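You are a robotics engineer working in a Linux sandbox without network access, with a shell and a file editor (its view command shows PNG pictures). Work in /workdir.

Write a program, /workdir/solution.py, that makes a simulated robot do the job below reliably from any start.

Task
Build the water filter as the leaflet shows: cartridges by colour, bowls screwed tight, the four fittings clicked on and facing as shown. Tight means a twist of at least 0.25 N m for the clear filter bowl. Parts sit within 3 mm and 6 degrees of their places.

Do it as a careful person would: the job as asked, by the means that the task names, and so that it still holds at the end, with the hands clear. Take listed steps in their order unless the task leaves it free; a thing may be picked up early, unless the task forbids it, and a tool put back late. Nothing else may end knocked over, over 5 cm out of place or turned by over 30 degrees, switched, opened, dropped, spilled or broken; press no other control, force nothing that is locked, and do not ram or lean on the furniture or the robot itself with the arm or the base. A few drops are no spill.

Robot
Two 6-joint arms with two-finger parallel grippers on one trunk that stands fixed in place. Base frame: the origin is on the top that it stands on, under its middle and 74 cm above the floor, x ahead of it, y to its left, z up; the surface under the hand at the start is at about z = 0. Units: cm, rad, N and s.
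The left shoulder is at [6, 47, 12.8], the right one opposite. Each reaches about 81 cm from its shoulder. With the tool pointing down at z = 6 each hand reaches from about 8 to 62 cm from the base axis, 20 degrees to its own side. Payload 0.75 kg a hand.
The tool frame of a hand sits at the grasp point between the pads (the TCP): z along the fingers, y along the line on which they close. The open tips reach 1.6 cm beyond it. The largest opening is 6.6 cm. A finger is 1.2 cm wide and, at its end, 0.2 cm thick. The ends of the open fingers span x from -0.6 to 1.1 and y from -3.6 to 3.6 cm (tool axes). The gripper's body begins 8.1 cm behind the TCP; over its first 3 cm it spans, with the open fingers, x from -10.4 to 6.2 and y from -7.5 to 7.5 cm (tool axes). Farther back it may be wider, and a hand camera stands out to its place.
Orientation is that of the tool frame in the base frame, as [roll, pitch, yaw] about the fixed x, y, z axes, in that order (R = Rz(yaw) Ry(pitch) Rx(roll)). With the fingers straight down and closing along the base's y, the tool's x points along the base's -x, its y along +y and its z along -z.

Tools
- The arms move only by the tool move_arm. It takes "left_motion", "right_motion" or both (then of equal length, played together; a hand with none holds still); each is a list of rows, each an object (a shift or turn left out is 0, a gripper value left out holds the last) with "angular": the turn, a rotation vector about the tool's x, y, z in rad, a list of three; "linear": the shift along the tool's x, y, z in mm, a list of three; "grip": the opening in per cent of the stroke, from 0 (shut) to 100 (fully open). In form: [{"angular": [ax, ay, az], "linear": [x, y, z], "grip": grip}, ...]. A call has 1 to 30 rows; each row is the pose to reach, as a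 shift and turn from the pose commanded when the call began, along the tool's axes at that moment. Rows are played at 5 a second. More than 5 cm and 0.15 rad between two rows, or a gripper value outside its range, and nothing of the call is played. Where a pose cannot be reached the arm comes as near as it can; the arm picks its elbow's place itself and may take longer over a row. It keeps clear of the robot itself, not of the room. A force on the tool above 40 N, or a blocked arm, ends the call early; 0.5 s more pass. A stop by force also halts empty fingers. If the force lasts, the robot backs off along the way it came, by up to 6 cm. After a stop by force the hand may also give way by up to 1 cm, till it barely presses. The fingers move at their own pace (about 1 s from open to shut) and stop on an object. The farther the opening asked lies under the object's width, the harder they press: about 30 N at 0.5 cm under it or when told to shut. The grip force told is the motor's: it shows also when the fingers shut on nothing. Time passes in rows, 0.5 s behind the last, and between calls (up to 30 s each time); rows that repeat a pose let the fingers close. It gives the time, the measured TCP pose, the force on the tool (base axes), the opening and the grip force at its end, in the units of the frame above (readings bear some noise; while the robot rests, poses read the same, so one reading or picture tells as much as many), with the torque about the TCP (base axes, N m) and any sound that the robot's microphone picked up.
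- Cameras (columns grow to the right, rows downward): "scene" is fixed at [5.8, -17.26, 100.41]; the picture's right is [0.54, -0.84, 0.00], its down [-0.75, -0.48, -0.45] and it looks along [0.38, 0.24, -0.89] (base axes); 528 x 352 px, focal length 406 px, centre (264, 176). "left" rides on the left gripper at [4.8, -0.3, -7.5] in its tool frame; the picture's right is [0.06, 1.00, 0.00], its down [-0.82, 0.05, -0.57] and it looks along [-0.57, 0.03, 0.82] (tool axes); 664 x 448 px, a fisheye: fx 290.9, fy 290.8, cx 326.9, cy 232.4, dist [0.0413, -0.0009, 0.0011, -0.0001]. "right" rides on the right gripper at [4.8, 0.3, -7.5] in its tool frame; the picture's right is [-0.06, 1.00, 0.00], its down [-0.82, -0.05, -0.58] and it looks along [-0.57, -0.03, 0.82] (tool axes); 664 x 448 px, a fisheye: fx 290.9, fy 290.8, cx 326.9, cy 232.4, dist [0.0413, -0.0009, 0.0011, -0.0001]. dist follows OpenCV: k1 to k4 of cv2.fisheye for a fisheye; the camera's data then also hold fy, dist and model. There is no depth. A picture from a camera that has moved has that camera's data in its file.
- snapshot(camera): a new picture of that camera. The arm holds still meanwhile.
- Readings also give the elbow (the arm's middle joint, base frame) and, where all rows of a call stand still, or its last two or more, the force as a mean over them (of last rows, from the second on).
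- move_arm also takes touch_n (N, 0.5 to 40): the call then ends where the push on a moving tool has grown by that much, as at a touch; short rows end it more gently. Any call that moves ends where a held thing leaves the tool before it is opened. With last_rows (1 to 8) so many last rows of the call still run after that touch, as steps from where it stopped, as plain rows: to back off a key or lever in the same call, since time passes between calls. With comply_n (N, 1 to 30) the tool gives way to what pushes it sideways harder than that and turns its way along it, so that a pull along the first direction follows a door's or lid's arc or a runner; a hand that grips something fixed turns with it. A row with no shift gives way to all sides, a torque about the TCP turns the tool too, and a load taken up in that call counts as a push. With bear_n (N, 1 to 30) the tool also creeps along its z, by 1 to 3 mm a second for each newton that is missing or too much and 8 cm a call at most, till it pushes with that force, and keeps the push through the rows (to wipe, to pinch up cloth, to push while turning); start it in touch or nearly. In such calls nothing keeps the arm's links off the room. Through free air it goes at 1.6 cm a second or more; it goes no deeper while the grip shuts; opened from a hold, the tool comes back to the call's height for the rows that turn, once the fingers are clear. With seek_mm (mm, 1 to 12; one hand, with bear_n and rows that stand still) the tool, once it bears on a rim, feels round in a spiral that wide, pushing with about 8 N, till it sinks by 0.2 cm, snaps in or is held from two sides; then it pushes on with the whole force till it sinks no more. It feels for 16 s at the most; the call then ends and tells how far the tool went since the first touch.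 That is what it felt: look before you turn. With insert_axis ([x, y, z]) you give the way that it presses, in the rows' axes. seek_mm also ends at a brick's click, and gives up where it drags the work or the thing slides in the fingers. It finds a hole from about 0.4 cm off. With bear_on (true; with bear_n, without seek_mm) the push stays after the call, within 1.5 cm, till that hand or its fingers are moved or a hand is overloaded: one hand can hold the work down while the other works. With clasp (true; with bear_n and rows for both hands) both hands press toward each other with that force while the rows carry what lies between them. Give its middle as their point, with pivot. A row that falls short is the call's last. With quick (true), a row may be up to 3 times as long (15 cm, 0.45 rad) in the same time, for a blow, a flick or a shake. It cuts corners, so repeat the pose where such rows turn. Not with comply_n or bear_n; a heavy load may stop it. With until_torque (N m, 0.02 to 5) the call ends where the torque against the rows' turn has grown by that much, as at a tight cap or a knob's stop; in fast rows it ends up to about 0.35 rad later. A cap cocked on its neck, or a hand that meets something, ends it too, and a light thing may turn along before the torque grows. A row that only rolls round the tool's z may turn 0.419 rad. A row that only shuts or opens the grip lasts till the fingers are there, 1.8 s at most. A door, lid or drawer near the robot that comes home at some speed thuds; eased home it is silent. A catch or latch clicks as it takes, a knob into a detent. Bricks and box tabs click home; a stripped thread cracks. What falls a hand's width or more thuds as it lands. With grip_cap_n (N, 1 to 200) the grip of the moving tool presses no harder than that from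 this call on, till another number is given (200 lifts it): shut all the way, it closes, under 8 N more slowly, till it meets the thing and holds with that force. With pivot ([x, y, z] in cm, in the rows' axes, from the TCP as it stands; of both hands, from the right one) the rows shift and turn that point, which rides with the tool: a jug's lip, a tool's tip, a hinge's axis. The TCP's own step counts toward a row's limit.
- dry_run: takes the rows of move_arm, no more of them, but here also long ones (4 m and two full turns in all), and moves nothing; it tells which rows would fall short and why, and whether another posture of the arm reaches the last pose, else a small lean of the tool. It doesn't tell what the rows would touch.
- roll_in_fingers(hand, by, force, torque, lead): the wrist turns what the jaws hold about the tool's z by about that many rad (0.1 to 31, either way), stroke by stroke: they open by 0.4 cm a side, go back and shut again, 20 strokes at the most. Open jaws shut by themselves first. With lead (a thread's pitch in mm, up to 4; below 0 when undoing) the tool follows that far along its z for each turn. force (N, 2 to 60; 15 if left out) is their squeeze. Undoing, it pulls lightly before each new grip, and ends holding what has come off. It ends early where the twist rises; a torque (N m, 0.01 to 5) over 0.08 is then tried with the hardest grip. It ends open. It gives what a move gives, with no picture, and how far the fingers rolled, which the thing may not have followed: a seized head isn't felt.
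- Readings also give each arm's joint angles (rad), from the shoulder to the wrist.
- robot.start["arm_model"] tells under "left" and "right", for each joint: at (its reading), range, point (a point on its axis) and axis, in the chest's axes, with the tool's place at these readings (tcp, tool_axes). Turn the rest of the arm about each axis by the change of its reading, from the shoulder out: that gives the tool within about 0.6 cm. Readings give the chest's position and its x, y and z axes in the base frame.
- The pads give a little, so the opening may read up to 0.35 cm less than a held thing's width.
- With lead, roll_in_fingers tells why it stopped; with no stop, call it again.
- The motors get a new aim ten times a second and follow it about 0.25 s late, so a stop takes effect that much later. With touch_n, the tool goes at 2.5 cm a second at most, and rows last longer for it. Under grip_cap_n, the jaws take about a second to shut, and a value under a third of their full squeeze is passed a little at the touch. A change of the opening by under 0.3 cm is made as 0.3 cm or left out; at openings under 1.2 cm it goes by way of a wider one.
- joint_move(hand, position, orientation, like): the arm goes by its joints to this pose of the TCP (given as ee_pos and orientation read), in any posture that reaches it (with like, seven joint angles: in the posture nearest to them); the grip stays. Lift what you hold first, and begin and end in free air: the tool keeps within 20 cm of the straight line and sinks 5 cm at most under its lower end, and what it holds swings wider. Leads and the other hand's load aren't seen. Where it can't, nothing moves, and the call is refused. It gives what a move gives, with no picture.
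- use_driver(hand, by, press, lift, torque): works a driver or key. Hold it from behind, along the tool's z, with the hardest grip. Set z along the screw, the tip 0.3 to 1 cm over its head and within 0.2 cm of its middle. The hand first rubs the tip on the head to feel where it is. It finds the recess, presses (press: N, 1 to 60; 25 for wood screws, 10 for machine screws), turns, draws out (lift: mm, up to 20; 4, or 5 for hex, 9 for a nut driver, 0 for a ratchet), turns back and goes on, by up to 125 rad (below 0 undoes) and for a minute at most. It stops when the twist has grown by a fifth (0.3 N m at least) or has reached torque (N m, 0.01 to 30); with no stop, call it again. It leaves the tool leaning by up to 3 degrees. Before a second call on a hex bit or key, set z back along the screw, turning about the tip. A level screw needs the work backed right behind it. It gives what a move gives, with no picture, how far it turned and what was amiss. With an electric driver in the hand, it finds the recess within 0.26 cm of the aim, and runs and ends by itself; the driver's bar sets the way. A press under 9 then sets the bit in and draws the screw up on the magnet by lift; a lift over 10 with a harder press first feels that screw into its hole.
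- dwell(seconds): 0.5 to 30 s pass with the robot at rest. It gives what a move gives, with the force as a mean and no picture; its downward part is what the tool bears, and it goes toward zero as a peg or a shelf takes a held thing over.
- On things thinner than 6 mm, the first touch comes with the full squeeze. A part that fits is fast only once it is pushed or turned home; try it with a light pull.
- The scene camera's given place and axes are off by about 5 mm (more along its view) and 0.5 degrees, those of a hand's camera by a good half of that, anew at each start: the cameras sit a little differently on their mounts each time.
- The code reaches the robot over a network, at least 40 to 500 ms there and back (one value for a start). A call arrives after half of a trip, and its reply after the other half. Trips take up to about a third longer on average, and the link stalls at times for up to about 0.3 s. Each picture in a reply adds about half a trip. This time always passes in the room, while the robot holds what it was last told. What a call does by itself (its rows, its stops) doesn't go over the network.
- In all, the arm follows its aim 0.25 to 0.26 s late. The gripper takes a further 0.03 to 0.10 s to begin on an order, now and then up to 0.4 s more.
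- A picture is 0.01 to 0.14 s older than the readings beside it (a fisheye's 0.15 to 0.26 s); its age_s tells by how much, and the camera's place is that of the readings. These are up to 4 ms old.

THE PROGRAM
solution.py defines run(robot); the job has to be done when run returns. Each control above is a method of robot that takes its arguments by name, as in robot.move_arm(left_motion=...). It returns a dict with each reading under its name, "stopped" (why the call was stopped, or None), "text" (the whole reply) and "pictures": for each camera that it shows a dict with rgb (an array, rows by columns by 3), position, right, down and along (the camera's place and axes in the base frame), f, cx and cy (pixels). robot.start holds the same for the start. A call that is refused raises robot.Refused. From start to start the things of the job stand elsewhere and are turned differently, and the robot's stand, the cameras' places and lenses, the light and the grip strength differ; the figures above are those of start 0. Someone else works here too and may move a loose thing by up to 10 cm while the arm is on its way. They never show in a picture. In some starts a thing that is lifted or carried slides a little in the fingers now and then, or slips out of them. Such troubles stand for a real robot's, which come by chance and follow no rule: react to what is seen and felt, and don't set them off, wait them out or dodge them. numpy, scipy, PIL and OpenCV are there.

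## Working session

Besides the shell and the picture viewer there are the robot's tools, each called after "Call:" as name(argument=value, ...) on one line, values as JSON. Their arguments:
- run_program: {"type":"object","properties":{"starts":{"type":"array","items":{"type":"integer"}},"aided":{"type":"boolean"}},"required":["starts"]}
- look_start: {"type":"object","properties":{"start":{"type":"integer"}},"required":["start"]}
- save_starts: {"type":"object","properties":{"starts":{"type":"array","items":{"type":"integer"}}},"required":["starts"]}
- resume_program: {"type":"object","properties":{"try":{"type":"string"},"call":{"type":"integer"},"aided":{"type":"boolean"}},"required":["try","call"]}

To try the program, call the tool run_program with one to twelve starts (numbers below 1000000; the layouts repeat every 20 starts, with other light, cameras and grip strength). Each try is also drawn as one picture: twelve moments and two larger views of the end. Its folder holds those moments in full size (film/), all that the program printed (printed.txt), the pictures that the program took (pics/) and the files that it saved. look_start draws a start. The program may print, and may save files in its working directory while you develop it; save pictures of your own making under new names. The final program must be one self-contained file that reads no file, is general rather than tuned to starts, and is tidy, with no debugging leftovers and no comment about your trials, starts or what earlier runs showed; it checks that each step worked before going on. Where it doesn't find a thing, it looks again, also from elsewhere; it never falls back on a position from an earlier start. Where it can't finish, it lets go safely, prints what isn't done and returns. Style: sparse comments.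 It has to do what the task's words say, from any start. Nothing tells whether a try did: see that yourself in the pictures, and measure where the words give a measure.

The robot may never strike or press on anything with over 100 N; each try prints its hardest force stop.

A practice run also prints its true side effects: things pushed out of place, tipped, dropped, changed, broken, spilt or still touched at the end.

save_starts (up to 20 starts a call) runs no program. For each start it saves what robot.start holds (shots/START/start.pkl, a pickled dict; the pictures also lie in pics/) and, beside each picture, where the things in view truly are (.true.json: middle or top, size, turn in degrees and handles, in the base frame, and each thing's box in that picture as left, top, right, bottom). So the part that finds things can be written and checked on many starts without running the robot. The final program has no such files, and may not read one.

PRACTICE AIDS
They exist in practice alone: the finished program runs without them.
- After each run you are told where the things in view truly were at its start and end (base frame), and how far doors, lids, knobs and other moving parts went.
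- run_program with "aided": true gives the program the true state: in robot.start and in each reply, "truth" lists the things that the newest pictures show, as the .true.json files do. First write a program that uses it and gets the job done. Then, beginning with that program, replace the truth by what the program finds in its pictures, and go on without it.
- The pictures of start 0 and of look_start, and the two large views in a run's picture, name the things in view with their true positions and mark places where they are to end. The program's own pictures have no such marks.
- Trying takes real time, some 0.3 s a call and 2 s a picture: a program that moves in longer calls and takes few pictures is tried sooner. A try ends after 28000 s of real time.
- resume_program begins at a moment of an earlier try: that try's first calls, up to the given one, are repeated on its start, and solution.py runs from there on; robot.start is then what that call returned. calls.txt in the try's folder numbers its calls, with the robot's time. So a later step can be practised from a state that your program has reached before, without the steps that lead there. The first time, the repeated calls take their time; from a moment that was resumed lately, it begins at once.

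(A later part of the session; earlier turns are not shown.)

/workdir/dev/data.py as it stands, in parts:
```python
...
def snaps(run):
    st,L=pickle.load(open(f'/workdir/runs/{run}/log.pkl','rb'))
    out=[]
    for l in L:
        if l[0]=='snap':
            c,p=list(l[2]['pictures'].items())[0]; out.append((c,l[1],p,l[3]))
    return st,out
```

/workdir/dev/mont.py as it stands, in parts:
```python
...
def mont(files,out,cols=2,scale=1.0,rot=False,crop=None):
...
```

```bash
cd /workdir && ls -la . src dev runs
```

```text
.:
total 48
drwxr-xr-x  9 agent agent 4096 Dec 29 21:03 .
drwxr-xr-x 22 root  root  4096 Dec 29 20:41 ..
drwxr-xr-x  2 agent agent 4096 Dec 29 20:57 dev
drwxr-xr-x  2 agent agent 4096 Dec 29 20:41 pics
drwxr-xr-x  5 agent agent 4096 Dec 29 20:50 runs
drwxr-xr-x 22 agent agent 4096 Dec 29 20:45 shots
-rw-r--r--  1 agent agent 5335 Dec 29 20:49 solution.py
drwxr-xr-x  2 agent agent 4096 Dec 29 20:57 src
drwxr-xr-x  3 agent agent 4096 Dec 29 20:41 start0
drwxr-xr-x  2 agent agent 4096 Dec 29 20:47 v

dev:
total 28
drwxr-xr-x 2 agent agent 4096 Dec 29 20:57 .
drwxr-xr-x 9 agent agent 4096 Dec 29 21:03 ..
-rw-r--r-- 1 agent agent  387 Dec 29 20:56 data.py
-rw-r--r-- 1 agent agent 2912 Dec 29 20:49 kin0.py
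-rw-r--r-- 1 agent agent 1637 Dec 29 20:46 lib0.py
-rw-r--r-- 1 agent agent  909 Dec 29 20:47 mont.py
-rw-r--r-- 1 agent agent 2879 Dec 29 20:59 vis.py

runs:
total 20
drwxr-xr-x 5 agent agent 4096 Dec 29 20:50 .
drwxr-xr-x 9 agent agent 4096 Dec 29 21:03 ..
drwxr-xr-x 3 agent agent 4096 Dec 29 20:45 002_start1
drwxr-xr-x 4 agent agent 4096 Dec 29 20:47 003_start0
drwxr-xr-x 4 agent agent 4096 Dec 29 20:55 004_start0

src:
total 28
drwxr-xr-x 2 agent agent  4096 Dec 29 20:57 .
drwxr-xr-x 9 agent agent  4096 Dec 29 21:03 ..
-rw-r--r-- 1 agent agent   794 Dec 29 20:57 a_geom.py
-rw-r--r-- 1 agent agent 12543 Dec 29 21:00 b_vision.py
```

```bash
cd /workdir && cat src/a_geom.py src/b_vision.py
```

```text
import cv2
import numpy as np
from scipy.spatial import ConvexHull
from scipy.spatial.transform import Rotation

X, Y, Z = np.eye(3)


def turn(w):
    return cv2.Rodrigues(np.array(w, float))[0]


def turn_of(R):
    return Rotation.from_matrix(R).as_rotvec()


def frame(p=(0, 0, 0), R=np.eye(3)):
    T = np.eye(4)
    T[:3, :3], T[:3, 3] = R, p
    return T


def inv(T):
    return frame(-T[:3, :3].T @ T[:3, 3], T[:3, :3].T)


def carry(T, P):
    return np.asarray(P, float) @ T[:3, :3].T + T[:3, 3]


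def twist(x, about=(0, 0, 0)):
    """Shift x[:3] and turn x[3:6] about a point."""
    R = turn(x[3:6])
    return frame(x[:3] + about - R @ about, R)


def unit(v):
    return v / (np.linalg.norm(v, axis=-1, keepdims=True) + 1e-12)


def norm(v):
    return float(np.linalg.norm(v))


class Solid:
    """A convex piece of one colour."""

    def __init__(self, points, colour=None, weight=1.0):
        hull = ConvexHull(points)
        self.colour, self.weight = colour, weight
        self.points = hull.points[hull.vertices]
        self.centre = (self.points.min(0) + self.points.max(0)) / 2
        self.radius = np.linalg.norm(self.points - self.centre, axis=1).max()
        self.planes, face = np.unique(hull.equations.round(6), axis=0, return_inverse=True)
        face = face.ravel()
        f, k = np.nonzero(face[:, None] < face[hull.neighbors])
        self.faces = np.c_[face[f], face[hull.neighbors[f, k]]]
        self.a = hull.points[hull.simplices[f, (k + 1) % 3]]
        self.b = hull.points[hull.simplices[f, (k + 2) % 3]]

    def outline(self, eye, step):
        """Points on the silhouette, `step` radians apart, with their outward normals."""
        front = self.planes[:, :3] @ eye + self.planes[:, 3] > 0
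        rim = front[self.faces[:, 0]] != front[self.faces[:, 1]]
        a, b = self.a[rim], self.b[rim]
        n = np.cross(a - eye, b - eye)
        span = np.arctan2(np.linalg.norm(n, axis=1), np.sum((a - eye) * (b - eye), axis=1))
        n = unit(n) * np.sign(n @ (eye - self.centre))[:, None]
        run = np.cumsum(span)
        at = np.arange(step / 2, span.sum(), max(step, span.sum() / 160))
        i = np.searchsorted(run, at)
        return b[i] + (a[i] - b[i]) * ((run[i] - at) / span[i])[:, None], n[i]

    def hit(self, eye, rays):
        """Distance along each ray at which it enters the piece."""
        depth = np.full(len(rays), np.inf)
        to = self.centre - eye
        near = np.nonzero(to @ to - np.maximum(rays @ to, 0) ** 2 < self.radius ** 2)[0]
        slope = rays[near] @ self.planes[:, :3].T + 1e-12
        t = -(self.planes[:, :3] @ eye + self.planes[:, 3]) / slope
        enter = np.where(slope < 0, t, 0).max(1)
        through = enter < np.where(slope > 0, t, np.inf).min(1)
        depth[near[through]] = enter[through]
        return depth


def lathe(profile, colour=None, at=(0, 0, 0), axis=Z, weight=1.0, sides=32):
    """A convex solid of revolution from (radius, height) pairs."""
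    u = unit(np.cross(axis, X if abs(axis[0]) < 0.9 else Y))
    a = np.arange(sides)[:, None] * 2 * np.pi / sides
    circle = np.cos(a) * u + np.sin(a) * np.cross(axis, u)
    return Solid(np.vstack([circle * r + axis * h + at for r, h in profile]), colour, weight)


def block(low, high, colour=None, bevel=0.0, weight=1.0):
    """A box; a bevel rounds its edges."""
    signs = np.array([[x, y, z] for x in (-1, 1) for y in (-1, 1) for z in (-1, 1)])
    middle, half = np.add(low, high) / 2, np.subtract(high, low) / 2 - bevel
    ball = unit(np.array([[x, y, z] for x in (0, 1) for y in (0, 1) for z in (0, 1)][1:], float))
    return Solid(np.vstack([middle + s * (half + bevel * ball) for s in signs]), colour, weight)


def tube(path, radius, colour, normal, weight=1.0):
    """A round bar along a flat path, as a list of pieces."""
    path = np.array(path, float)
    across = np.cross(unit(np.gradient(path, axis=0)), normal)
    a = np.arange(16)[:, None] * np.pi / 8
    hoops = [p + radius * (np.cos(a) * u + np.sin(a) * normal) for p, u in zip(path, across)]
    return [Solid(np.vstack(pair), colour, weight) for pair in zip(hoops, hoops[1:])]


COLOURS = {
    'red': (lambda r, g, b: r - np.maximum(g, b), 0.5),
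    'blue': (lambda r, g, b: b - r, 0.45),
    'yellow': (lambda r, g, b: (r + g) / 2 - b, 0.35),
    'green': (lambda r, g, b: g - r, 0.25),
    'dark': (lambda r, g, b: -np.maximum(np.maximum(r, g), b), None),
    'white': (lambda r, g, b: 1.5 * np.minimum(np.minimum(r, g), b), None),
    'glass': (lambda r, g, b: 2 * (b - r), None),
    'grey': (lambda r, g, b: 5 * (r + b - 2 * g), None),
    'chrome': (lambda r, g, b: 1.5 * g, None),
}


class View:
    """A picture with its camera; `read` is the camera's pose as the robot tells it."""

    def __init__(self, picture):
        self.rgb = np.asarray(picture['rgb'], np.float32)
        self.size = np.array(self.rgb.shape[1::-1])
        axes = np.array([picture[k] for k in ('right', 'down', 'along')], float).T
        self.read = frame(picture['position'], Rotation.from_matrix(axes).as_matrix())
        self.f = np.array([picture['f'], picture.get('fy', picture['f'])])
        self.c = np.array([picture['cx'], picture['cy']]) - 0.5
        self.dist = picture.get('dist')
        self.fisheye = picture.get('model') == 'fisheye'
        self.balance = np.ones(3, np.float32)

    def bend(self, angle):
        if not self.fisheye:
            return np.tan(np.minimum(angle, 1.5))
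        return angle * np.polyval(np.r_[self.dist[::-1], 1], angle ** 2)

    def pixel(self, P):
        off = np.hypot(P[..., 0], P[..., 1]) + 1e-12
        return P[..., :2] * (self.bend(np.arctan2(off, P[..., 2])) / off)[..., None] * self.f + self.c

    def ray(self, uv):
        xy = (np.asarray(uv, float) - self.c) / self.f
        table = np.linspace(0, 1.5, 600)
        angle = np.interp(np.linalg.norm(xy, axis=-1), self.bend(table), table)[..., None]
        return np.concatenate([unit(xy) * np.sin(angle), np.cos(angle)], axis=-1)

    def inside(self, uv, margin=4):
        ok = np.all((uv > margin) & (uv < self.size - 1 - margin), axis=-1)
        return ok & (np.linalg.norm(uv - self.c, axis=-1) < self.size[0] / 2 - 8) if self.fisheye else ok

    def sample(self, uv):
        uv = uv.astype(np.float32)
        return cv2.remap(self.rgb, uv[..., 0], uv[..., 1], cv2.INTER_LINEAR, borderMode=cv2.BORDER_REPLICATE)

    def shade(self, colour, rgb=None):
        """How much each pixel is of a colour."""
        rgb = np.log((self.rgb if rgb is None else rgb) * self.balance + 12)
        return COLOURS[colour][0](rgb[..., 0], rgb[..., 1], rgb[..., 2])


def first_hit(scene, rays):
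    """For rays of the camera: the depth and colour of the first piece of the scene they meet."""
    depth, colour = np.full(len(rays), np.inf), np.full(len(rays), '', object)
    for pieces, T in scene:
        eye, local = inv(T)[:3, 3], rays @ T[:3, :3]
        for piece in pieces:
            d = piece.hit(eye, local)
            nearer = d < depth
            depth[nearer], colour[nearer] = d[nearer], piece.colour
    return depth, colour


class Edges:
    """The visible outline of a model at pose T in the camera's frame."""

    def __init__(self, view, pieces, T, others=(), spacing=3.0):
        self.view = view
        eye = inv(T)[:3, 3]
        found = [(*p.outline(eye, spacing / view.f[0]), i) for i, p in enumerate(pieces) if p.colour and p.weight]
        P, N = np.vstack([f[0] for f in found]), np.vstack([f[1] for f in found])
        index = np.concatenate([np.full(len(f[0]), f[2]) for f in found])
        colour = np.array([p.colour for p in pieces], object)[index]
        Pc, Nc = carry(T, P), N @ T[:3, :3].T
        uv, depth = view.pixel(Pc), np.linalg.norm(Pc, axis=1)
        scene = [(pieces, T), *others]
        _, colour_in = first_hit(scene, unit(unit(Pc) - 2 * Nc / view.f[0]))
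        depth_on, _ = first_hit(scene, unit(unit(Pc) + 0.3 * Nc / view.f[0]))
        depth_out, colour_out = first_hit(scene, unit(unit(Pc) + 3 * Nc / view.f[0]))
        seen = view.inside(uv) & (colour_in == colour) & (colour_out != colour) & (depth_on > depth - 0.05)
        seen &= (depth_out > depth) | (np.not_equal(colour_out, None) & (depth_out > depth - 0.5))
        along = view.pixel(Pc + 0.01 * unit(np.cross(Pc, Nc))) - uv
        normal = unit(along[:, ::-1] * [1, -1])
        normal *= np.sign(np.sum(normal * (view.pixel(Pc + 0.01 * Nc) - uv), axis=1))[:, None]
        self.P, self.uv, self.normal = P[seen], uv[seen], normal[seen]
        self.colour, self.index = colour[seen], index[seen]
        self.weight = np.array([p.weight for p in pieces])[self.index]

    def response(self, uv, reach):
        """Strength of an edge of the right kind at whole pixels along each normal."""
        steps = np.arange(-reach - 2, reach + 3)
        line = uv[:, None] + steps[:, None] * self.normal[:, None]
        side = self.normal[:, None, ::-1] * [1, -1]
        rgb = sum(self.view.sample(line + k * side) for k in (-1, 0, 1)) / 3
        change = np.linalg.norm(rgb[:, 2:] - rgb[:, :-2], axis=2)
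        score = np.zeros((len(uv), 2 * reach + 1))
        for colour in set(self.colour):
            mine = self.colour == colour
            shade, least = self.view.shade(colour, rgb[mine]), COLOURS[colour][1]
            score[mine] = shade[:, :-4] - shade[:, 4:]
            if colour == 'chrome':
                score[mine] = np.abs(score[mine])
            if least:
                score[mine] *= np.clip(2 * shade[:, :-4] / least - 1, 0, 1) * np.clip(1.5 - shade[:, 4:] / np.maximum(shade[:, :-4], 0.01), 0.5, 1)
        return np.clip(score, 0, 0.6) * self.view.inside(line[:, 2:-2], 2), change

    def search(self, reach):
        """Looks along each normal for the edge; keeps its pixel and how sure it is."""
        if not len(self.P):
            self.found, self.sure = self.uv, self.weight
            return
        score, change = self.response(self.uv, reach)
        left, mid, right = change[:, :-2], change[:, 1:-1], change[:, 2:]
        offset = np.arange(-reach, reach + 1)
        peak = score * (mid >= left) * (mid > right) * np.clip(mid / 12, 0, 1) * (mid / (mid.max(1, keepdims=True) + 1e-6)) ** 0.3
        i, k = np.arange(len(score)), np.argmax(peak * np.exp(-0.5 * (offset / reach) ** 2), axis=1)
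        fine = 0.5 * (left[i, k] - right[i, k]) / np.minimum(left[i, k] - 2 * mid[i, k] + right[i, k], -1e-6)
        self.found = self.uv + (offset[k] + np.clip(fine, -0.5, 0.5))[:, None] * self.normal
        self.sure = np.clip((peak[i, k] - 0.08) / 0.2, 0, 1)

    def misfit(self, T):
        return np.sum((self.view.pixel(carry(T, self.P)) - self.found) * self.normal, axis=1)


def settle(sights, x, spread, reaches=(10, 6, 3, 2)):
    """Fits parameters x, whose prior is zero with the given spread, to the edges in pictures.

    A sight is (view, pieces, place, others): place(x) is the pose of the pieces in the camera's frame,
    others(x) lists what else is in view. Gives x, its covariance and the edges with their agreement.
    """
    x, prior = np.array(x, float), np.diag(1 / np.square(spread))
    for reach in reaches:
        edges = [Edges(view, pieces, place(x), others(x)) for view, pieces, place, others in sights]
        for e in edges:
            e.search(reach)
        sure = np.concatenate([e.sure * e.weight for e in edges])

        def misfit(x):
            return np.concatenate([e.misfit(sight[2](x)) for e, sight in zip(edges, sights)])

        r = misfit(x)
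        J = np.array([misfit(x + 1e-4 * d) - r for d in np.eye(len(x))]).T / 1e-4
        step = np.zeros(len(x))
        for width in np.geomspace(reach, max(0.6, reach / 4), 6):
            w = sure / (1 + ((r + J @ step) / width) ** 2) ** 2 / (4 * max(0.6, reach / 4) ** 2)
            H = J.T @ (J * w[:, None]) + prior
            step = -np.linalg.solve(H, J.T @ (w * r) + prior @ x)
        x += step
    for e, sight in zip(edges, sights):
        e.good = (np.abs(e.misfit(sight[2](x))) < 1.2) & (e.sure > 0.3)
    return x, np.linalg.inv(H), edges


def best_turn(view, pieces, T, others, reach=36, rolls=(-0.08, -0.04, 0, 0.04, 0.08)):
    """The turn of the camera's frame that lays a model's outline best on the picture's edges."""
    e = Edges(view, pieces, T, others, spacing=5.0)
    if len(e.P) < 8:
        return np.zeros(3)
    grads = {}
    for colour in set(e.colour):
        shade, least = view.shade(colour), COLOURS[colour][1]
        shade = cv2.GaussianBlur(np.clip(shade, 0.3 * least, 1.5 * least) if least else shade, (0, 0), 2.0)
        grads[colour] = np.dstack([cv2.Sobel(shade, cv2.CV_32F, 1, 0), cv2.Sobel(shade, cv2.CV_32F, 0, 1)])
    grid = np.arange(-reach, reach + 1, 3) / view.f[0]
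    turns = np.array([[a, b, c] for a in grid for b in grid for c in rolls])
    uv = view.pixel(carry(T, e.P) @ Rotation.from_rotvec(turns).as_matrix().transpose(0, 2, 1)).astype(np.float32)
    score = np.zeros(len(turns))
    for colour, grad in grads.items():
        mine = e.colour == colour
        g = cv2.remap(grad, uv[:, mine, 0], uv[:, mine, 1], cv2.INTER_NEAREST)
        score += np.clip(-np.sum(g * e.normal[mine], axis=2), 0, 0.5) @ e.weight[mine]
    return turns[np.argmax(score * (1 - 0.1 * np.sum(turns[:, :2] ** 2, axis=1) / grid[-1] ** 2))]
```

```bash
cd /workdir && cat dev/kin0.py dev/data.py dev/mont.py dev/vis.py; cat solution.py
```

```text
import numpy as np, pickle, time
from scipy.spatial.transform import Rotation as Rot
DOWN=np.diag([-1.,1,-1])
def rot(w): return Rot.from_rotvec(w).as_matrix()
def rvec(R): return Rot.from_matrix(R).as_rotvec()
def rz(a): return rot([0,0,a])
def ry(a): return rot([0,a,0])
def rx(a): return rot([a,0,0])
J6=[0,1,3,4,5,6]
class Kin:
    def __init__(s,start,name):
        m=start['arm_model'][name]
        C=np.array(start['chest axes'],float).T; c=np.array(start['chest position'],float)
        s.at=np.array(m['at'])[J6]; s.lim=np.array(m['range'])[J6]
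        s.pt=np.array(m['point'])[J6]@C.T+c; s.ax=np.array(m['axis'])[J6]@C.T
        s.ax/=np.linalg.norm(s.ax,axis=1)[:,None]
        s.p0=C@m['tcp']+c; s.R0=Rot.from_matrix(C@np.array(m['tool_axes']).T).as_matrix()
    def fk(s,q,jac=False):
        R=np.eye(3); t=np.zeros(3); P=[];A=[]
        for a,p,d in zip(s.ax,s.pt,q-s.at):
            P.append(R@p+t); A.append(R@a)
            Q=rot(a*d); t=R@(p-Q@p)+t; R=R@Q
        p=R@s.p0+t
        if jac:
            A=np.array(A); return p,R@s.R0,np.vstack([np.cross(A,p-np.array(P)).T,A.T])
        return p,R@s.R0
    def ik(s,p,R,q):
        q=np.array(q,float)
        for _ in range(60):
            p1,R1,J=s.fk(q,True)
            e=np.r_[p-p1,20*rvec(R@R1.T)]; J=J*np.array([1,1,1,20,20,20])[:,None]
            if np.linalg.norm(e)<1e-3: break
            dq=np.linalg.solve(J.T@J+0.3*np.eye(6),J.T@e)
            q=np.clip(q+dq*min(1,0.4/np.abs(dq).max()),s.lim[:,0],s.lim[:,1])
        return q,np.linalg.norm(e)
LOG=[]
class Arm:
    def __init__(s,robot,name):
        s.robot=robot; s.name=name; s.k=Kin(robot.start,name); s.take(robot.start); s.cp=s.p.copy(); s.cR=s.R.copy(); s.grip=100
    def take(s,r):
        n=s.name; s.r=r
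        s.p=np.array(r[n+'_ee_pos'],float); s.R=Rot.from_euler('xyz',r[n+'_orientation']).as_matrix(); s.q=np.array(r[n+'_joint angles'])[J6]
    def go(s,p=None,R=None,grip=None,step=3.,hold=0,tag='move',**kw):
        p=s.cp if p is None else np.array(p,float); R=s.cR if R is None else R
        q,e=s.k.ik(p,R,s.q)
        if e>0.05 or q[2]<0.35: print('skip',p,e,q.round(2)); return None
        d=s.cR.T@(p-s.cp); w=rvec(s.cR.T@R)
        n=int(max(1,np.ceil(np.linalg.norm(d)/step),np.ceil(np.linalg.norm(w)/0.14)))
        if grip is not None: s.grip=grip
        n=min(n,30-hold)
        rows=[dict(linear=list(d*10*k/n),angular=list(w*k/n),grip=s.grip) for k in list(range(1,n+1))+[n]*hold]
        r=s.robot.move_arm(**{s.name+'_motion':rows},**kw)
        s.cp=p.copy(); s.cR=R.copy(); s.take(r)
        if r['stopped'] or 'reach' in r['text']: print(s.name,p,r['text'])
        LOG.append((tag,s.name,r,p,R,n,hold))
        return r
    def snap(s,tag='',cam=None):
        r=s.robot.snapshot(camera=cam or s.name); LOG.append(('snap',tag,r,s.r))
        return r
def tool(yaw=0,tilt=0): return rz(np.radians(yaw))@ry(-np.radians(tilt))@DOWN
import sys; sys.path.insert(0,'/workdir/dev')
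import pickle, numpy as np, cv2
from mont import *
np.set_printoptions(precision=3,suppress=True,linewidth=170)
def snaps(run):
    st,L=pickle.load(open(f'/workdir/runs/{run}/log.pkl','rb'))
    out=[]
    for l in L:
        if l[0]=='snap':
            c,p=list(l[2]['pictures'].items())[0]; out.append((c,l[1],p,l[3]))
    return st,out
import sys, numpy as np, cv2
from PIL import Image
def mont(files,out,cols=2,scale=1.0,rot=False,crop=None):
    ims=[]
    for f in files:
        im=np.array(Image.open(f).convert('RGB')) if isinstance(f,str) else f
        if crop: im=im[crop[1]:crop[3],crop[0]:crop[2]]
        if rot: im=im[::-1,::-1]
        if scale!=1: im=cv2.resize(np.ascontiguousarray(im),None,fx=scale,fy=scale,interpolation=cv2.INTER_CUBIC if scale>1 else cv2.INTER_AREA)
        im=np.ascontiguousarray(im)
        if isinstance(f,str): cv2.putText(im,f.split('/')[-1][:-4],(3,14),0,0.45,(255,255,0),1)
        ims.append(im)
    h=max(i.shape[0] for i in ims); w=max(i.shape[1] for i in ims)
    ims=[np.pad(i,((0,h-i.shape[0]),(0,w-i.shape[1]),(0,0))) for i in ims]
    while len(ims)%cols: ims.append(np.zeros_like(ims[0]))
    Image.fromarray(np.vstack([np.hstack(ims[k:k+cols]) for k in range(0,len(ims),cols)])).save(out)
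import sys; sys.path.insert(0,'/workdir/dev')
from data import *
for _f in ['a_geom','b_vision']: exec(compile(open(f'/workdir/src/{_f}.py').read(),_f,'exec'))
def draw(view,items,scale=2,crop=None,flip=True):
    im=cv2.resize(view.rgb.astype(np.uint8),None,fx=scale,fy=scale,interpolation=cv2.INTER_CUBIC)
    for e in items:
        for i,u in enumerate(e.uv):
            cv2.circle(im,tuple(np.round(((u+.5)*scale-.5)*8).astype(int)),6,(0,255,255),-1,cv2.LINE_AA,3)
            if hasattr(e,'found') and e.sure[i]>0.3: cv2.circle(im,tuple(np.round(((e.found[i]+.5)*scale-.5)*8).astype(int)),5,(255,0,255),-1,cv2.LINE_AA,3)
    if flip: im=im[::-1,::-1]
    if crop: im=im[int(crop[1]*scale):int(crop[3]*scale),int(crop[0]*scale):int(crop[2]*scale)]
    return np.ascontiguousarray(im)
def toolT(r,n): return frame(r[n+'_ee_pos'],Rotation.from_euler('xyz',r[n+'_orientation']).as_matrix())
def sil(p,eye):
    front=p.planes[:,:3]@eye+p.planes[:,3]>0
    rim=front[p.faces[:,0]]!=front[p.faces[:,1]]
    n=unit(np.cross(p.a[rim]-eye,p.b[rim]-eye)); return n*np.sign(n@(eye-p.centre))[:,None]
def sdist(P,T,rays,index):
    eye=inv(T)[:3,3]; loc=rays@T[:3,:3]; r=np.zeros(len(rays))
    for i in set(index):
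        m=index==i; r[m]=291*(loc[m]@sil(P[i],eye).T).max(1)
    return r
def bundle(model,D,free,views,Ts,oths,reaches=(14,10,8,6,4,3,2,2),prior=None,fixpose=False):
    D=dict(D); Ts=list(Ts); nf=len(free); D0=dict(D)
    for reach in reaches:
        P=model(D); Pd=[model({**D,k:D[k]+1e-3}) for k in free]
        Js=[];rs=[];ws=[];E=[]
        for j,(v,T,o) in enumerate(zip(views,Ts,oths)):
            e=Edges(v,P,T,o); e.search(reach); E.append(e)
            if not len(e.P): continue
            rays=v.ray(e.found); r=sdist(P,T,rays,e.index); e.r=r
            J=np.zeros((len(r),nf+6*len(views)))
            for k in range(nf): J[:,k]=(sdist(Pd[k],T,rays,e.index)-r)/1e-3
            if not fixpose:
                for k in range(6): J[:,nf+6*j+k]=(sdist(P,twist(1e-4*np.eye(6)[k])@T,rays,e.index)-r)/1e-4
            Js.append(J);rs.append(r);ws.append(e.sure*e.weight)
        J=np.vstack(Js);r=np.concatenate(rs);w0=np.concatenate(ws); s=np.zeros(J.shape[1])
        for width in np.geomspace(reach,max(0.6,reach/4),6):
            w=w0/(1+((r+J@s)/width)**2)**2
            H=J.T@(J*w[:,None])+np.eye(len(s))*20; s=-np.linalg.solve(H,J.T@(w*r))
        for k,n in enumerate(free): D[n]+=s[k]
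        Ts=[twist(s[nf+6*j:nf+6*j+6])@T for j,T in enumerate(Ts)]
    sd=np.sqrt(np.diag(np.linalg.inv(H)))
    print('med',np.median(np.abs(r[w0>0.1])).round(3),' '.join(f'{n}={D[n]:.3f}({sd[k]:.3f})' for k,n in enumerate(free)))
    return D,Ts,E
FING=Solid([[1.3,-0.2,1.5],[0.3,-0.2,1.4],[1.3,0.2,1.5],[3.5,0.1,-5.5],[-2.7,0.65,-5.4],[3.5,1.6,-5.5],[3.0,2.5,-5.8],[2.2,2.5,-8],[-2.7,0.65,-8],[-2.7,2.5,-8],[2.2,0.6,-8]])
FINGR=Solid(FING.points*[1,-1,1])
import numpy as np, pickle, time
from scipy.spatial.transform import Rotation as Rot
DOWN=np.diag([-1.,1,-1])
def rot(w): return Rot.from_rotvec(w).as_matrix()
def rvec(R): return Rot.from_matrix(R).as_rotvec()
def rz(a): return rot([0,0,a])
def ry(a): return rot([0,a,0])
def rx(a): return rot([a,0,0])
J6=[0,1,3,4,5,6]
class Kin:
    def __init__(s,start,name):
        m=start['arm_model'][name]
        C=np.array(start['chest axes'],float).T; c=np.array(start['chest position'],float)
        s.at=np.array(m['at'])[J6]; s.lim=np.array(m['range'])[J6]
        s.pt=np.array(m['point'])[J6]@C.T+c; s.ax=np.array(m['axis'])[J6]@C.T
        s.ax/=np.linalg.norm(s.ax,axis=1)[:,None]
        s.p0=C@m['tcp']+c; s.R0=Rot.from_matrix(C@np.array(m['tool_axes']).T).as_matrix()
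    def fk(s,q,jac=False):
        R=np.eye(3); t=np.zeros(3); P=[];A=[]
        for a,p,d in zip(s.ax,s.pt,q-s.at):
            P.append(R@p+t); A.append(R@a)
            Q=rot(a*d); t=R@(p-Q@p)+t; R=R@Q
        p=R@s.p0+t
        if jac:
            A=np.array(A); return p,R@s.R0,np.vstack([np.cross(A,p-np.array(P)).T,A.T])
        return p,R@s.R0
    def ik(s,p,R,q):
        q=np.array(q,float)
        for _ in range(60):
            p1,R1,J=s.fk(q,True)
            e=np.r_[p-p1,20*rvec(R@R1.T)]; J=J*np.array([1,1,1,20,20,20])[:,None]
            if np.linalg.norm(e)<1e-3: break
            dq=np.linalg.solve(J.T@J+0.3*np.eye(6),J.T@e)
            q=np.clip(q+dq*min(1,0.4/np.abs(dq).max()),s.lim[:,0],s.lim[:,1])
        return q,np.linalg.norm(e)
LOG=[]
class Arm:
    def __init__(s,robot,name):
        s.robot=robot; s.name=name; s.k=Kin(robot.start,name); s.take(robot.start); s.cp=s.p.copy(); s.cR=s.R.copy(); s.grip=100
    def take(s,r):
        n=s.name; s.r=r
        s.p=np.array(r[n+'_ee_pos'],float); s.R=Rot.from_euler('xyz',r[n+'_orientation']).as_matrix(); s.q=np.array(r[n+'_joint angles'])[J6]
    def go(s,p=None,R=None,grip=None,step=3.,hold=0,tag='move',**kw):
        p=s.cp if p is None else np.array(p,float); R=s.cR if R is None else R
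        q,e=s.k.ik(p,R,s.q)
        if e>0.05 or q[2]<0.35: print('skip',p,e,q.round(2)); return None
        d=s.cR.T@(p-s.cp); w=rvec(s.cR.T@R)
        n=int(max(1,np.ceil(np.linalg.norm(d)/step),np.ceil(np.linalg.norm(w)/0.14)))
        if grip is not None: s.grip=grip
        n=min(n,30-hold)
        rows=[dict(linear=list(d*10*k/n),angular=list(w*k/n),grip=s.grip) for k in list(range(1,n+1))+[n]*hold]
        r=s.robot.move_arm(**{s.name+'_motion':rows},**kw)
        s.cp=p.copy(); s.cR=R.copy(); s.take(r)
        if r['stopped'] or 'reach' in r['text']: print(s.name,p,r['text'])
        LOG.append((tag,s.name,r,p,R,n,hold))
        return r
    def snap(s,tag='',cam=None):
        r=s.robot.snapshot(camera=cam or s.name); LOG.append(('snap',tag,r,s.r))
        return r
def tool(yaw=0,tilt=0): return rz(np.radians(yaw))@ry(-np.radians(tilt))@DOWN
def run(robot):
    L=Arm(robot,'left'); Rr=Arm(robot,'right')
    rng=np.random.default_rng(0)
    Rr.go([28,-32,25],DOWN)
    def view(A,p,yaw=0,tilt=0,tag='base',safe=17,grip=None):
        if np.linalg.norm(A.cp[:2]-p[:2])>3 and min(A.cp[2],p[2])<safe:
            if A.cp[2]<safe: A.go([*A.cp[:2],safe])
            if A.go([*p[:2],max(safe,p[2])],tool(yaw,tilt),grip=grip) is None: return
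        if A.go(p,tool(yaw,tilt),hold=2,grip=grip) is not None: A.snap(tag)
    for p,y,t in [([38,4,20],0,0),([42,8,14],0,0),([42,6,10],0,0),([36,2,12],0,0),([33,0,10],0,10),([40,4,12],-50,0),([40,0,12],-55,20),([42,-8,10],-58,40),([36,6,9],-60,40),([40,6,14],-100,0),([38,4,14],50,0),([38,8,10],-90,20),([34,4,8],0,25)]:
        view(L,p,y,t,safe=15)
    for p,y,t,tag in [([33,16,5.5],0,35,'plug'),([35,16,6],0,0,'plug'),([25,16,5],0,35,'ring'),([27,16,5],-90,30,'ring'),([27,16,6],-90,0,'ring'),([43,16,13],0,0,'cart'),([39,16,11],0,35,'cart'),([25,6,6],0,35,'elbow'),([27,6,7],0,0,'elbow'),([27,8,7],-90,30,'elbow'),([27,-1,9],-80,30,'gauge')]:
        view(L,p,y,t,tag,safe=14)
    L.go([*L.cp[:2],18]); L.go([34,22,22],tool(0,0))
    for g in [75,50,25,0,100]:
        L.go(grip=g,hold=5); L.snap('finger')
    # controller
    for c,y,t in [([40,8,14],0,0),([42,-8,14],-58,40),([26,26,14],0,0)]:
        L.go(c,tool(y,t))
        for k in range(25):
            s=[0.15,0.4,1.0][k%3]
            L.go(L.cp+rng.normal(size=3)*s+0.2*(c-L.cp),rot(rng.normal(size=3)*0.02*s)@L.cR,hold=2,tag='id')
        for k in range(3): L.go(hold=10,tag='id')
    L.go([28,32,25],DOWN)
    for p,y,t in [([38,-6,20],0,0),([42,-11,12],0,0),([36,-4,12],0,0),([33,-8,10],0,10),([40,-6,12],50,0),([40,-2,12],55,20),([42,5,12],58,40)]:
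        view(Rr,p,y,t,safe=16)
    for p,y,t,tag in [([25,-4,8.5],0,35,'gauge'),([27,-4,9],0,0,'gauge'),([25,-12,6],0,35,'lever'),([27,-12,6.5],0,0,'lever'),([27,-10,7],-80,30,'lever'),([26,-22,14],0,0,'spout'),([21,-22,12],0,35,'spout'),([27,-19,13],-80,30,'spout'),([27,-24,14],80,20,'spout'),([43,-22,14],0,0,'bowl'),([38,-22,14],0,30,'bowl')]:
        view(Rr,p,y,t,tag,safe=16)
    Rr.go([*Rr.cp[:2],22]); Rr.go([30,-12,22],tool(0,0))
    # look at the other gripper
    L.go([30,12,26],tool(-90,50)); L.snap('other')
    Rr.go(R=tool(90,0)); L.snap('other')
    Rr.go(R=tool(0,0),grip=30,hold=4); L.go([30,10,30],tool(-90,55)); L.snap('other')
    pickle.dump((robot.start,LOG),open('log.pkl','wb'))
```

```bash
cd /workdir && ls start0/pics pics runs/003_start0 runs/004_start0 | head -60; ls v | head -80; cat shots/0/pics/000_scene.true.json | head -c 3500
```

```text
pics:

runs/003_start0:
calls.txt
film
film.png
log.pkl
pics
printed.txt
solution.py

runs/004_start0:
calls.txt
film
film.png
log.pkl
pics
printed.txt
solution.py

start0/pics:
000_left.json
000_left.png
000_right.json
000_right.png
000_scene.json
000_scene.png
a.png
b.png
c.png
leaf.png
scenes0.png
scenes12.png
scenes18.png
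scenes6.png
{"time_s": 0.0, "things": [{"name": "water filter base", "centre": [40.4, -2.5, 3.3], "size": [27.6, 12.8, 4.5], "yaw": -89.0, "tilt": 0, "foot_top_z": [1.0, 5.5], "box": [229, 173, 326, 268]}, {"name": "red seal ring", "centre": [26.7, 30.7, 2.0], "size": [5.7, 5.7, 0.4], "yaw": -89.0, "tilt": 0, "foot_top_z": [1.8, 2.2], "box": [141, 186, 163, 206]}, {"name": "yellow filter cartridge", "centre": [43.3, 23.6, 4.9], "size": [3.7, 3.7, 7.8], "yaw": -89.0, "tilt": 0, "foot_top_z": [1.0, 8.8], "box": [201, 144, 218, 170]}, {"name": "blue end plug", "centre": [35.2, 30.9, 2.3], "size": [3.0, 3.0, 2.4], "yaw": -89.0, "tilt": 0, "foot_top_z": [1.1, 3.5], "box": [166, 166, 177, 176]}, {"name": "red seal ring", "centre": [26.8, 23.2, 2.0], "size": [5.7, 5.7, 0.4], "yaw": -89.0, "tilt": 0, "foot_top_z": [1.8, 2.2], "box": [164, 199, 186, 220]}, {"name": "black filter cartridge", "centre": [43.2, 31.1, 4.9], "size": [3.7, 3.7, 7.8], "yaw": -89.0, "tilt": 0, "foot_top_z": [1.0, 8.8], "box": [178, 131, 192, 157]}, {"name": "blue end plug", "centre": [35.3, 23.4, 2.3], "size": [3.0, 3.0, 2.4], "yaw": -89.0, "tilt": 0, "foot_top_z": [1.1, 3.5], "box": [188, 179, 200, 189]}, {"name": "red seal ring", "centre": [27.0, 15.7, 2.0], "size": [5.7, 5.7, 0.4], "yaw": -89.0, "tilt": 0, "foot_top_z": [1.8, 2.2], "box": [187, 213, 210, 235]}, {"name": "green filter cartridge", "centre": [43.5, 16.1, 4.9], "size": [3.7, 3.7, 7.8], "yaw": -89.0, "tilt": 0, "foot_top_z": [1.0, 8.8], "box": [225, 157, 241, 182]}, {"name": "blue end plug", "centre": [35.5, 15.9, 2.3], "size": [3.0, 3.0, 2.4], "yaw": -89.0, "tilt": 0, "foot_top_z": [1.1, 3.5], "box": [212, 192, 223, 203]}, {"name": "clear filter bowl", "centre": [43.8, -22.4, 5.8], "size": [5.8, 5.8, 9.6], "yaw": -89.0, "tilt": 0, "foot_top_z":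 [1.0, 10.6], "box": [365, 228, 382, 252]}, {"name": "clear filter bowl", "centre": [44.1, -32.4, 5.8], "size": [5.8, 5.8, 9.6], "yaw": -89.0, "tilt": 0, "foot_top_z": [1.0, 10.6], "box": [386, 250, 422, 283]}, {"name": "clear filter bowl", "centre": [35.1, -36.1, 5.8], "size": [5.8, 5.8, 9.6], "yaw": -89.0, "tilt": 0, "foot_top_z": [1.0, 10.6], "box": [394, 292, 422, 323]}, {"name": "grey inlet elbow", "centre": [27.2, 6.0, 2.6], "size": [3.6, 2.0, 3.2], "yaw": -89.0, "tilt": 0, "foot_top_z": [1.0, 4.2], "box": [221, 235, 237, 250]}, {"name": "filter gauge", "centre": [27.4, -3.8, 3.7], "size": [3.4, 2.0, 5.4], "yaw": -89.0, "tilt": 0, "foot_top_z": [1.0, 6.4], "box": [256, 254, 271, 269]}, {"name": "red filter lever", "centre": [27.7, -12.3, 2.5], "size": [2.0, 4.4, 3.0], "yaw": -89.0, "tilt": 0, "foot_top_z": [1.0, 4.0], "box": [288, 272, 301, 289]}]}
```

View /workdir/start0/pics/000_scene.png

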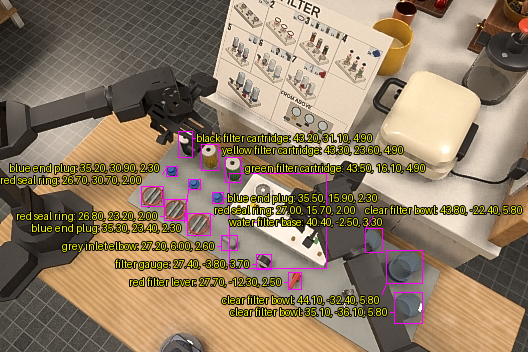

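View /workdir/v/leaf.png

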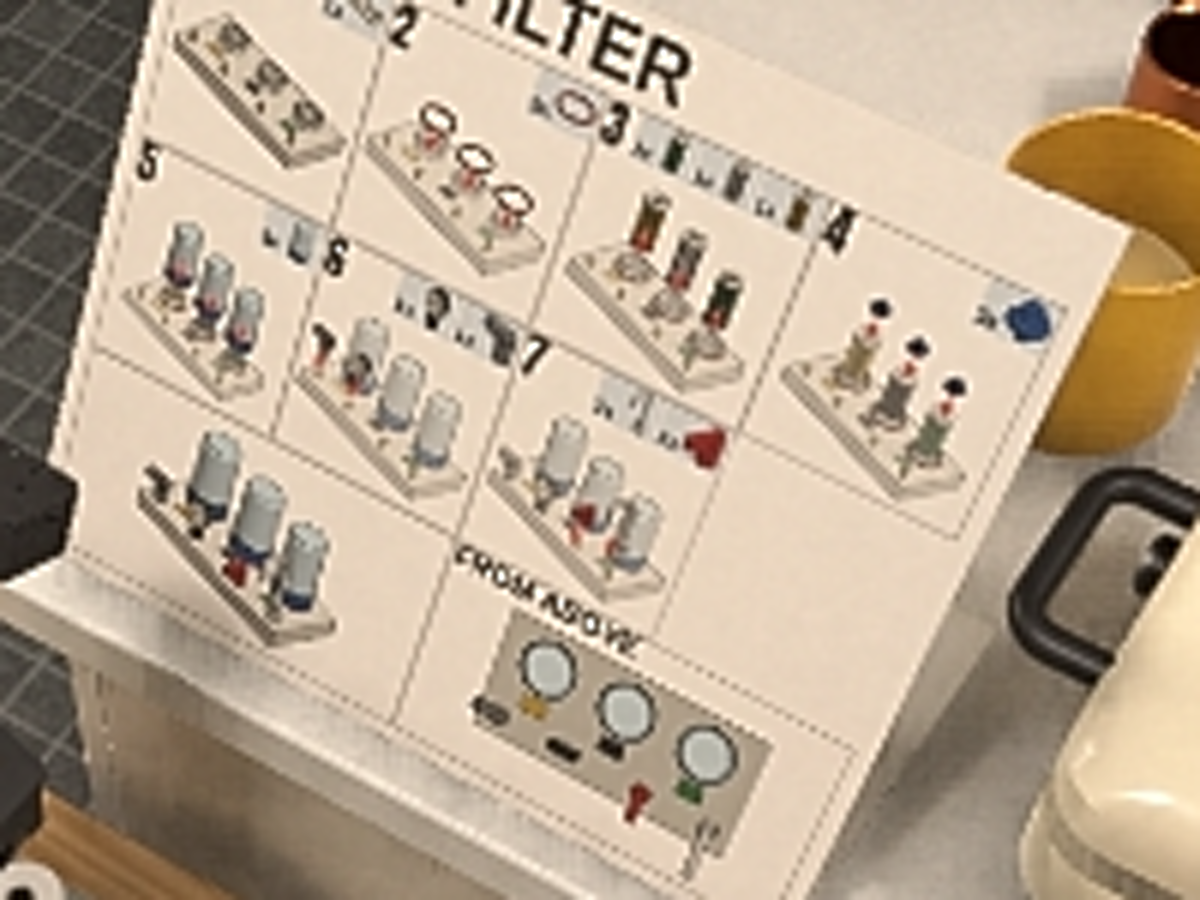

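```bash
cd /workdir && cat > /tmp/m1.py <<'E'
import sys; sys.path.insert(0,'/workdir/dev')
from data import *
st,S=snaps('004_start0')
mont([S[i][2]['rgb'] for i in [0,3,13,15,19,46]],'v/a.png',cols=3,rot=True,scale=0.9)
E
python3 /tmp/m1.py; cat runs/004_start0/calls.txt | head -5 | cut -c1-300
```

```text
1 2.1 s move_arm
2 4.8 s move_arm
3 5.2 s snapshot
4 7.0 s move_arm
5 8.5 s move_arm
```

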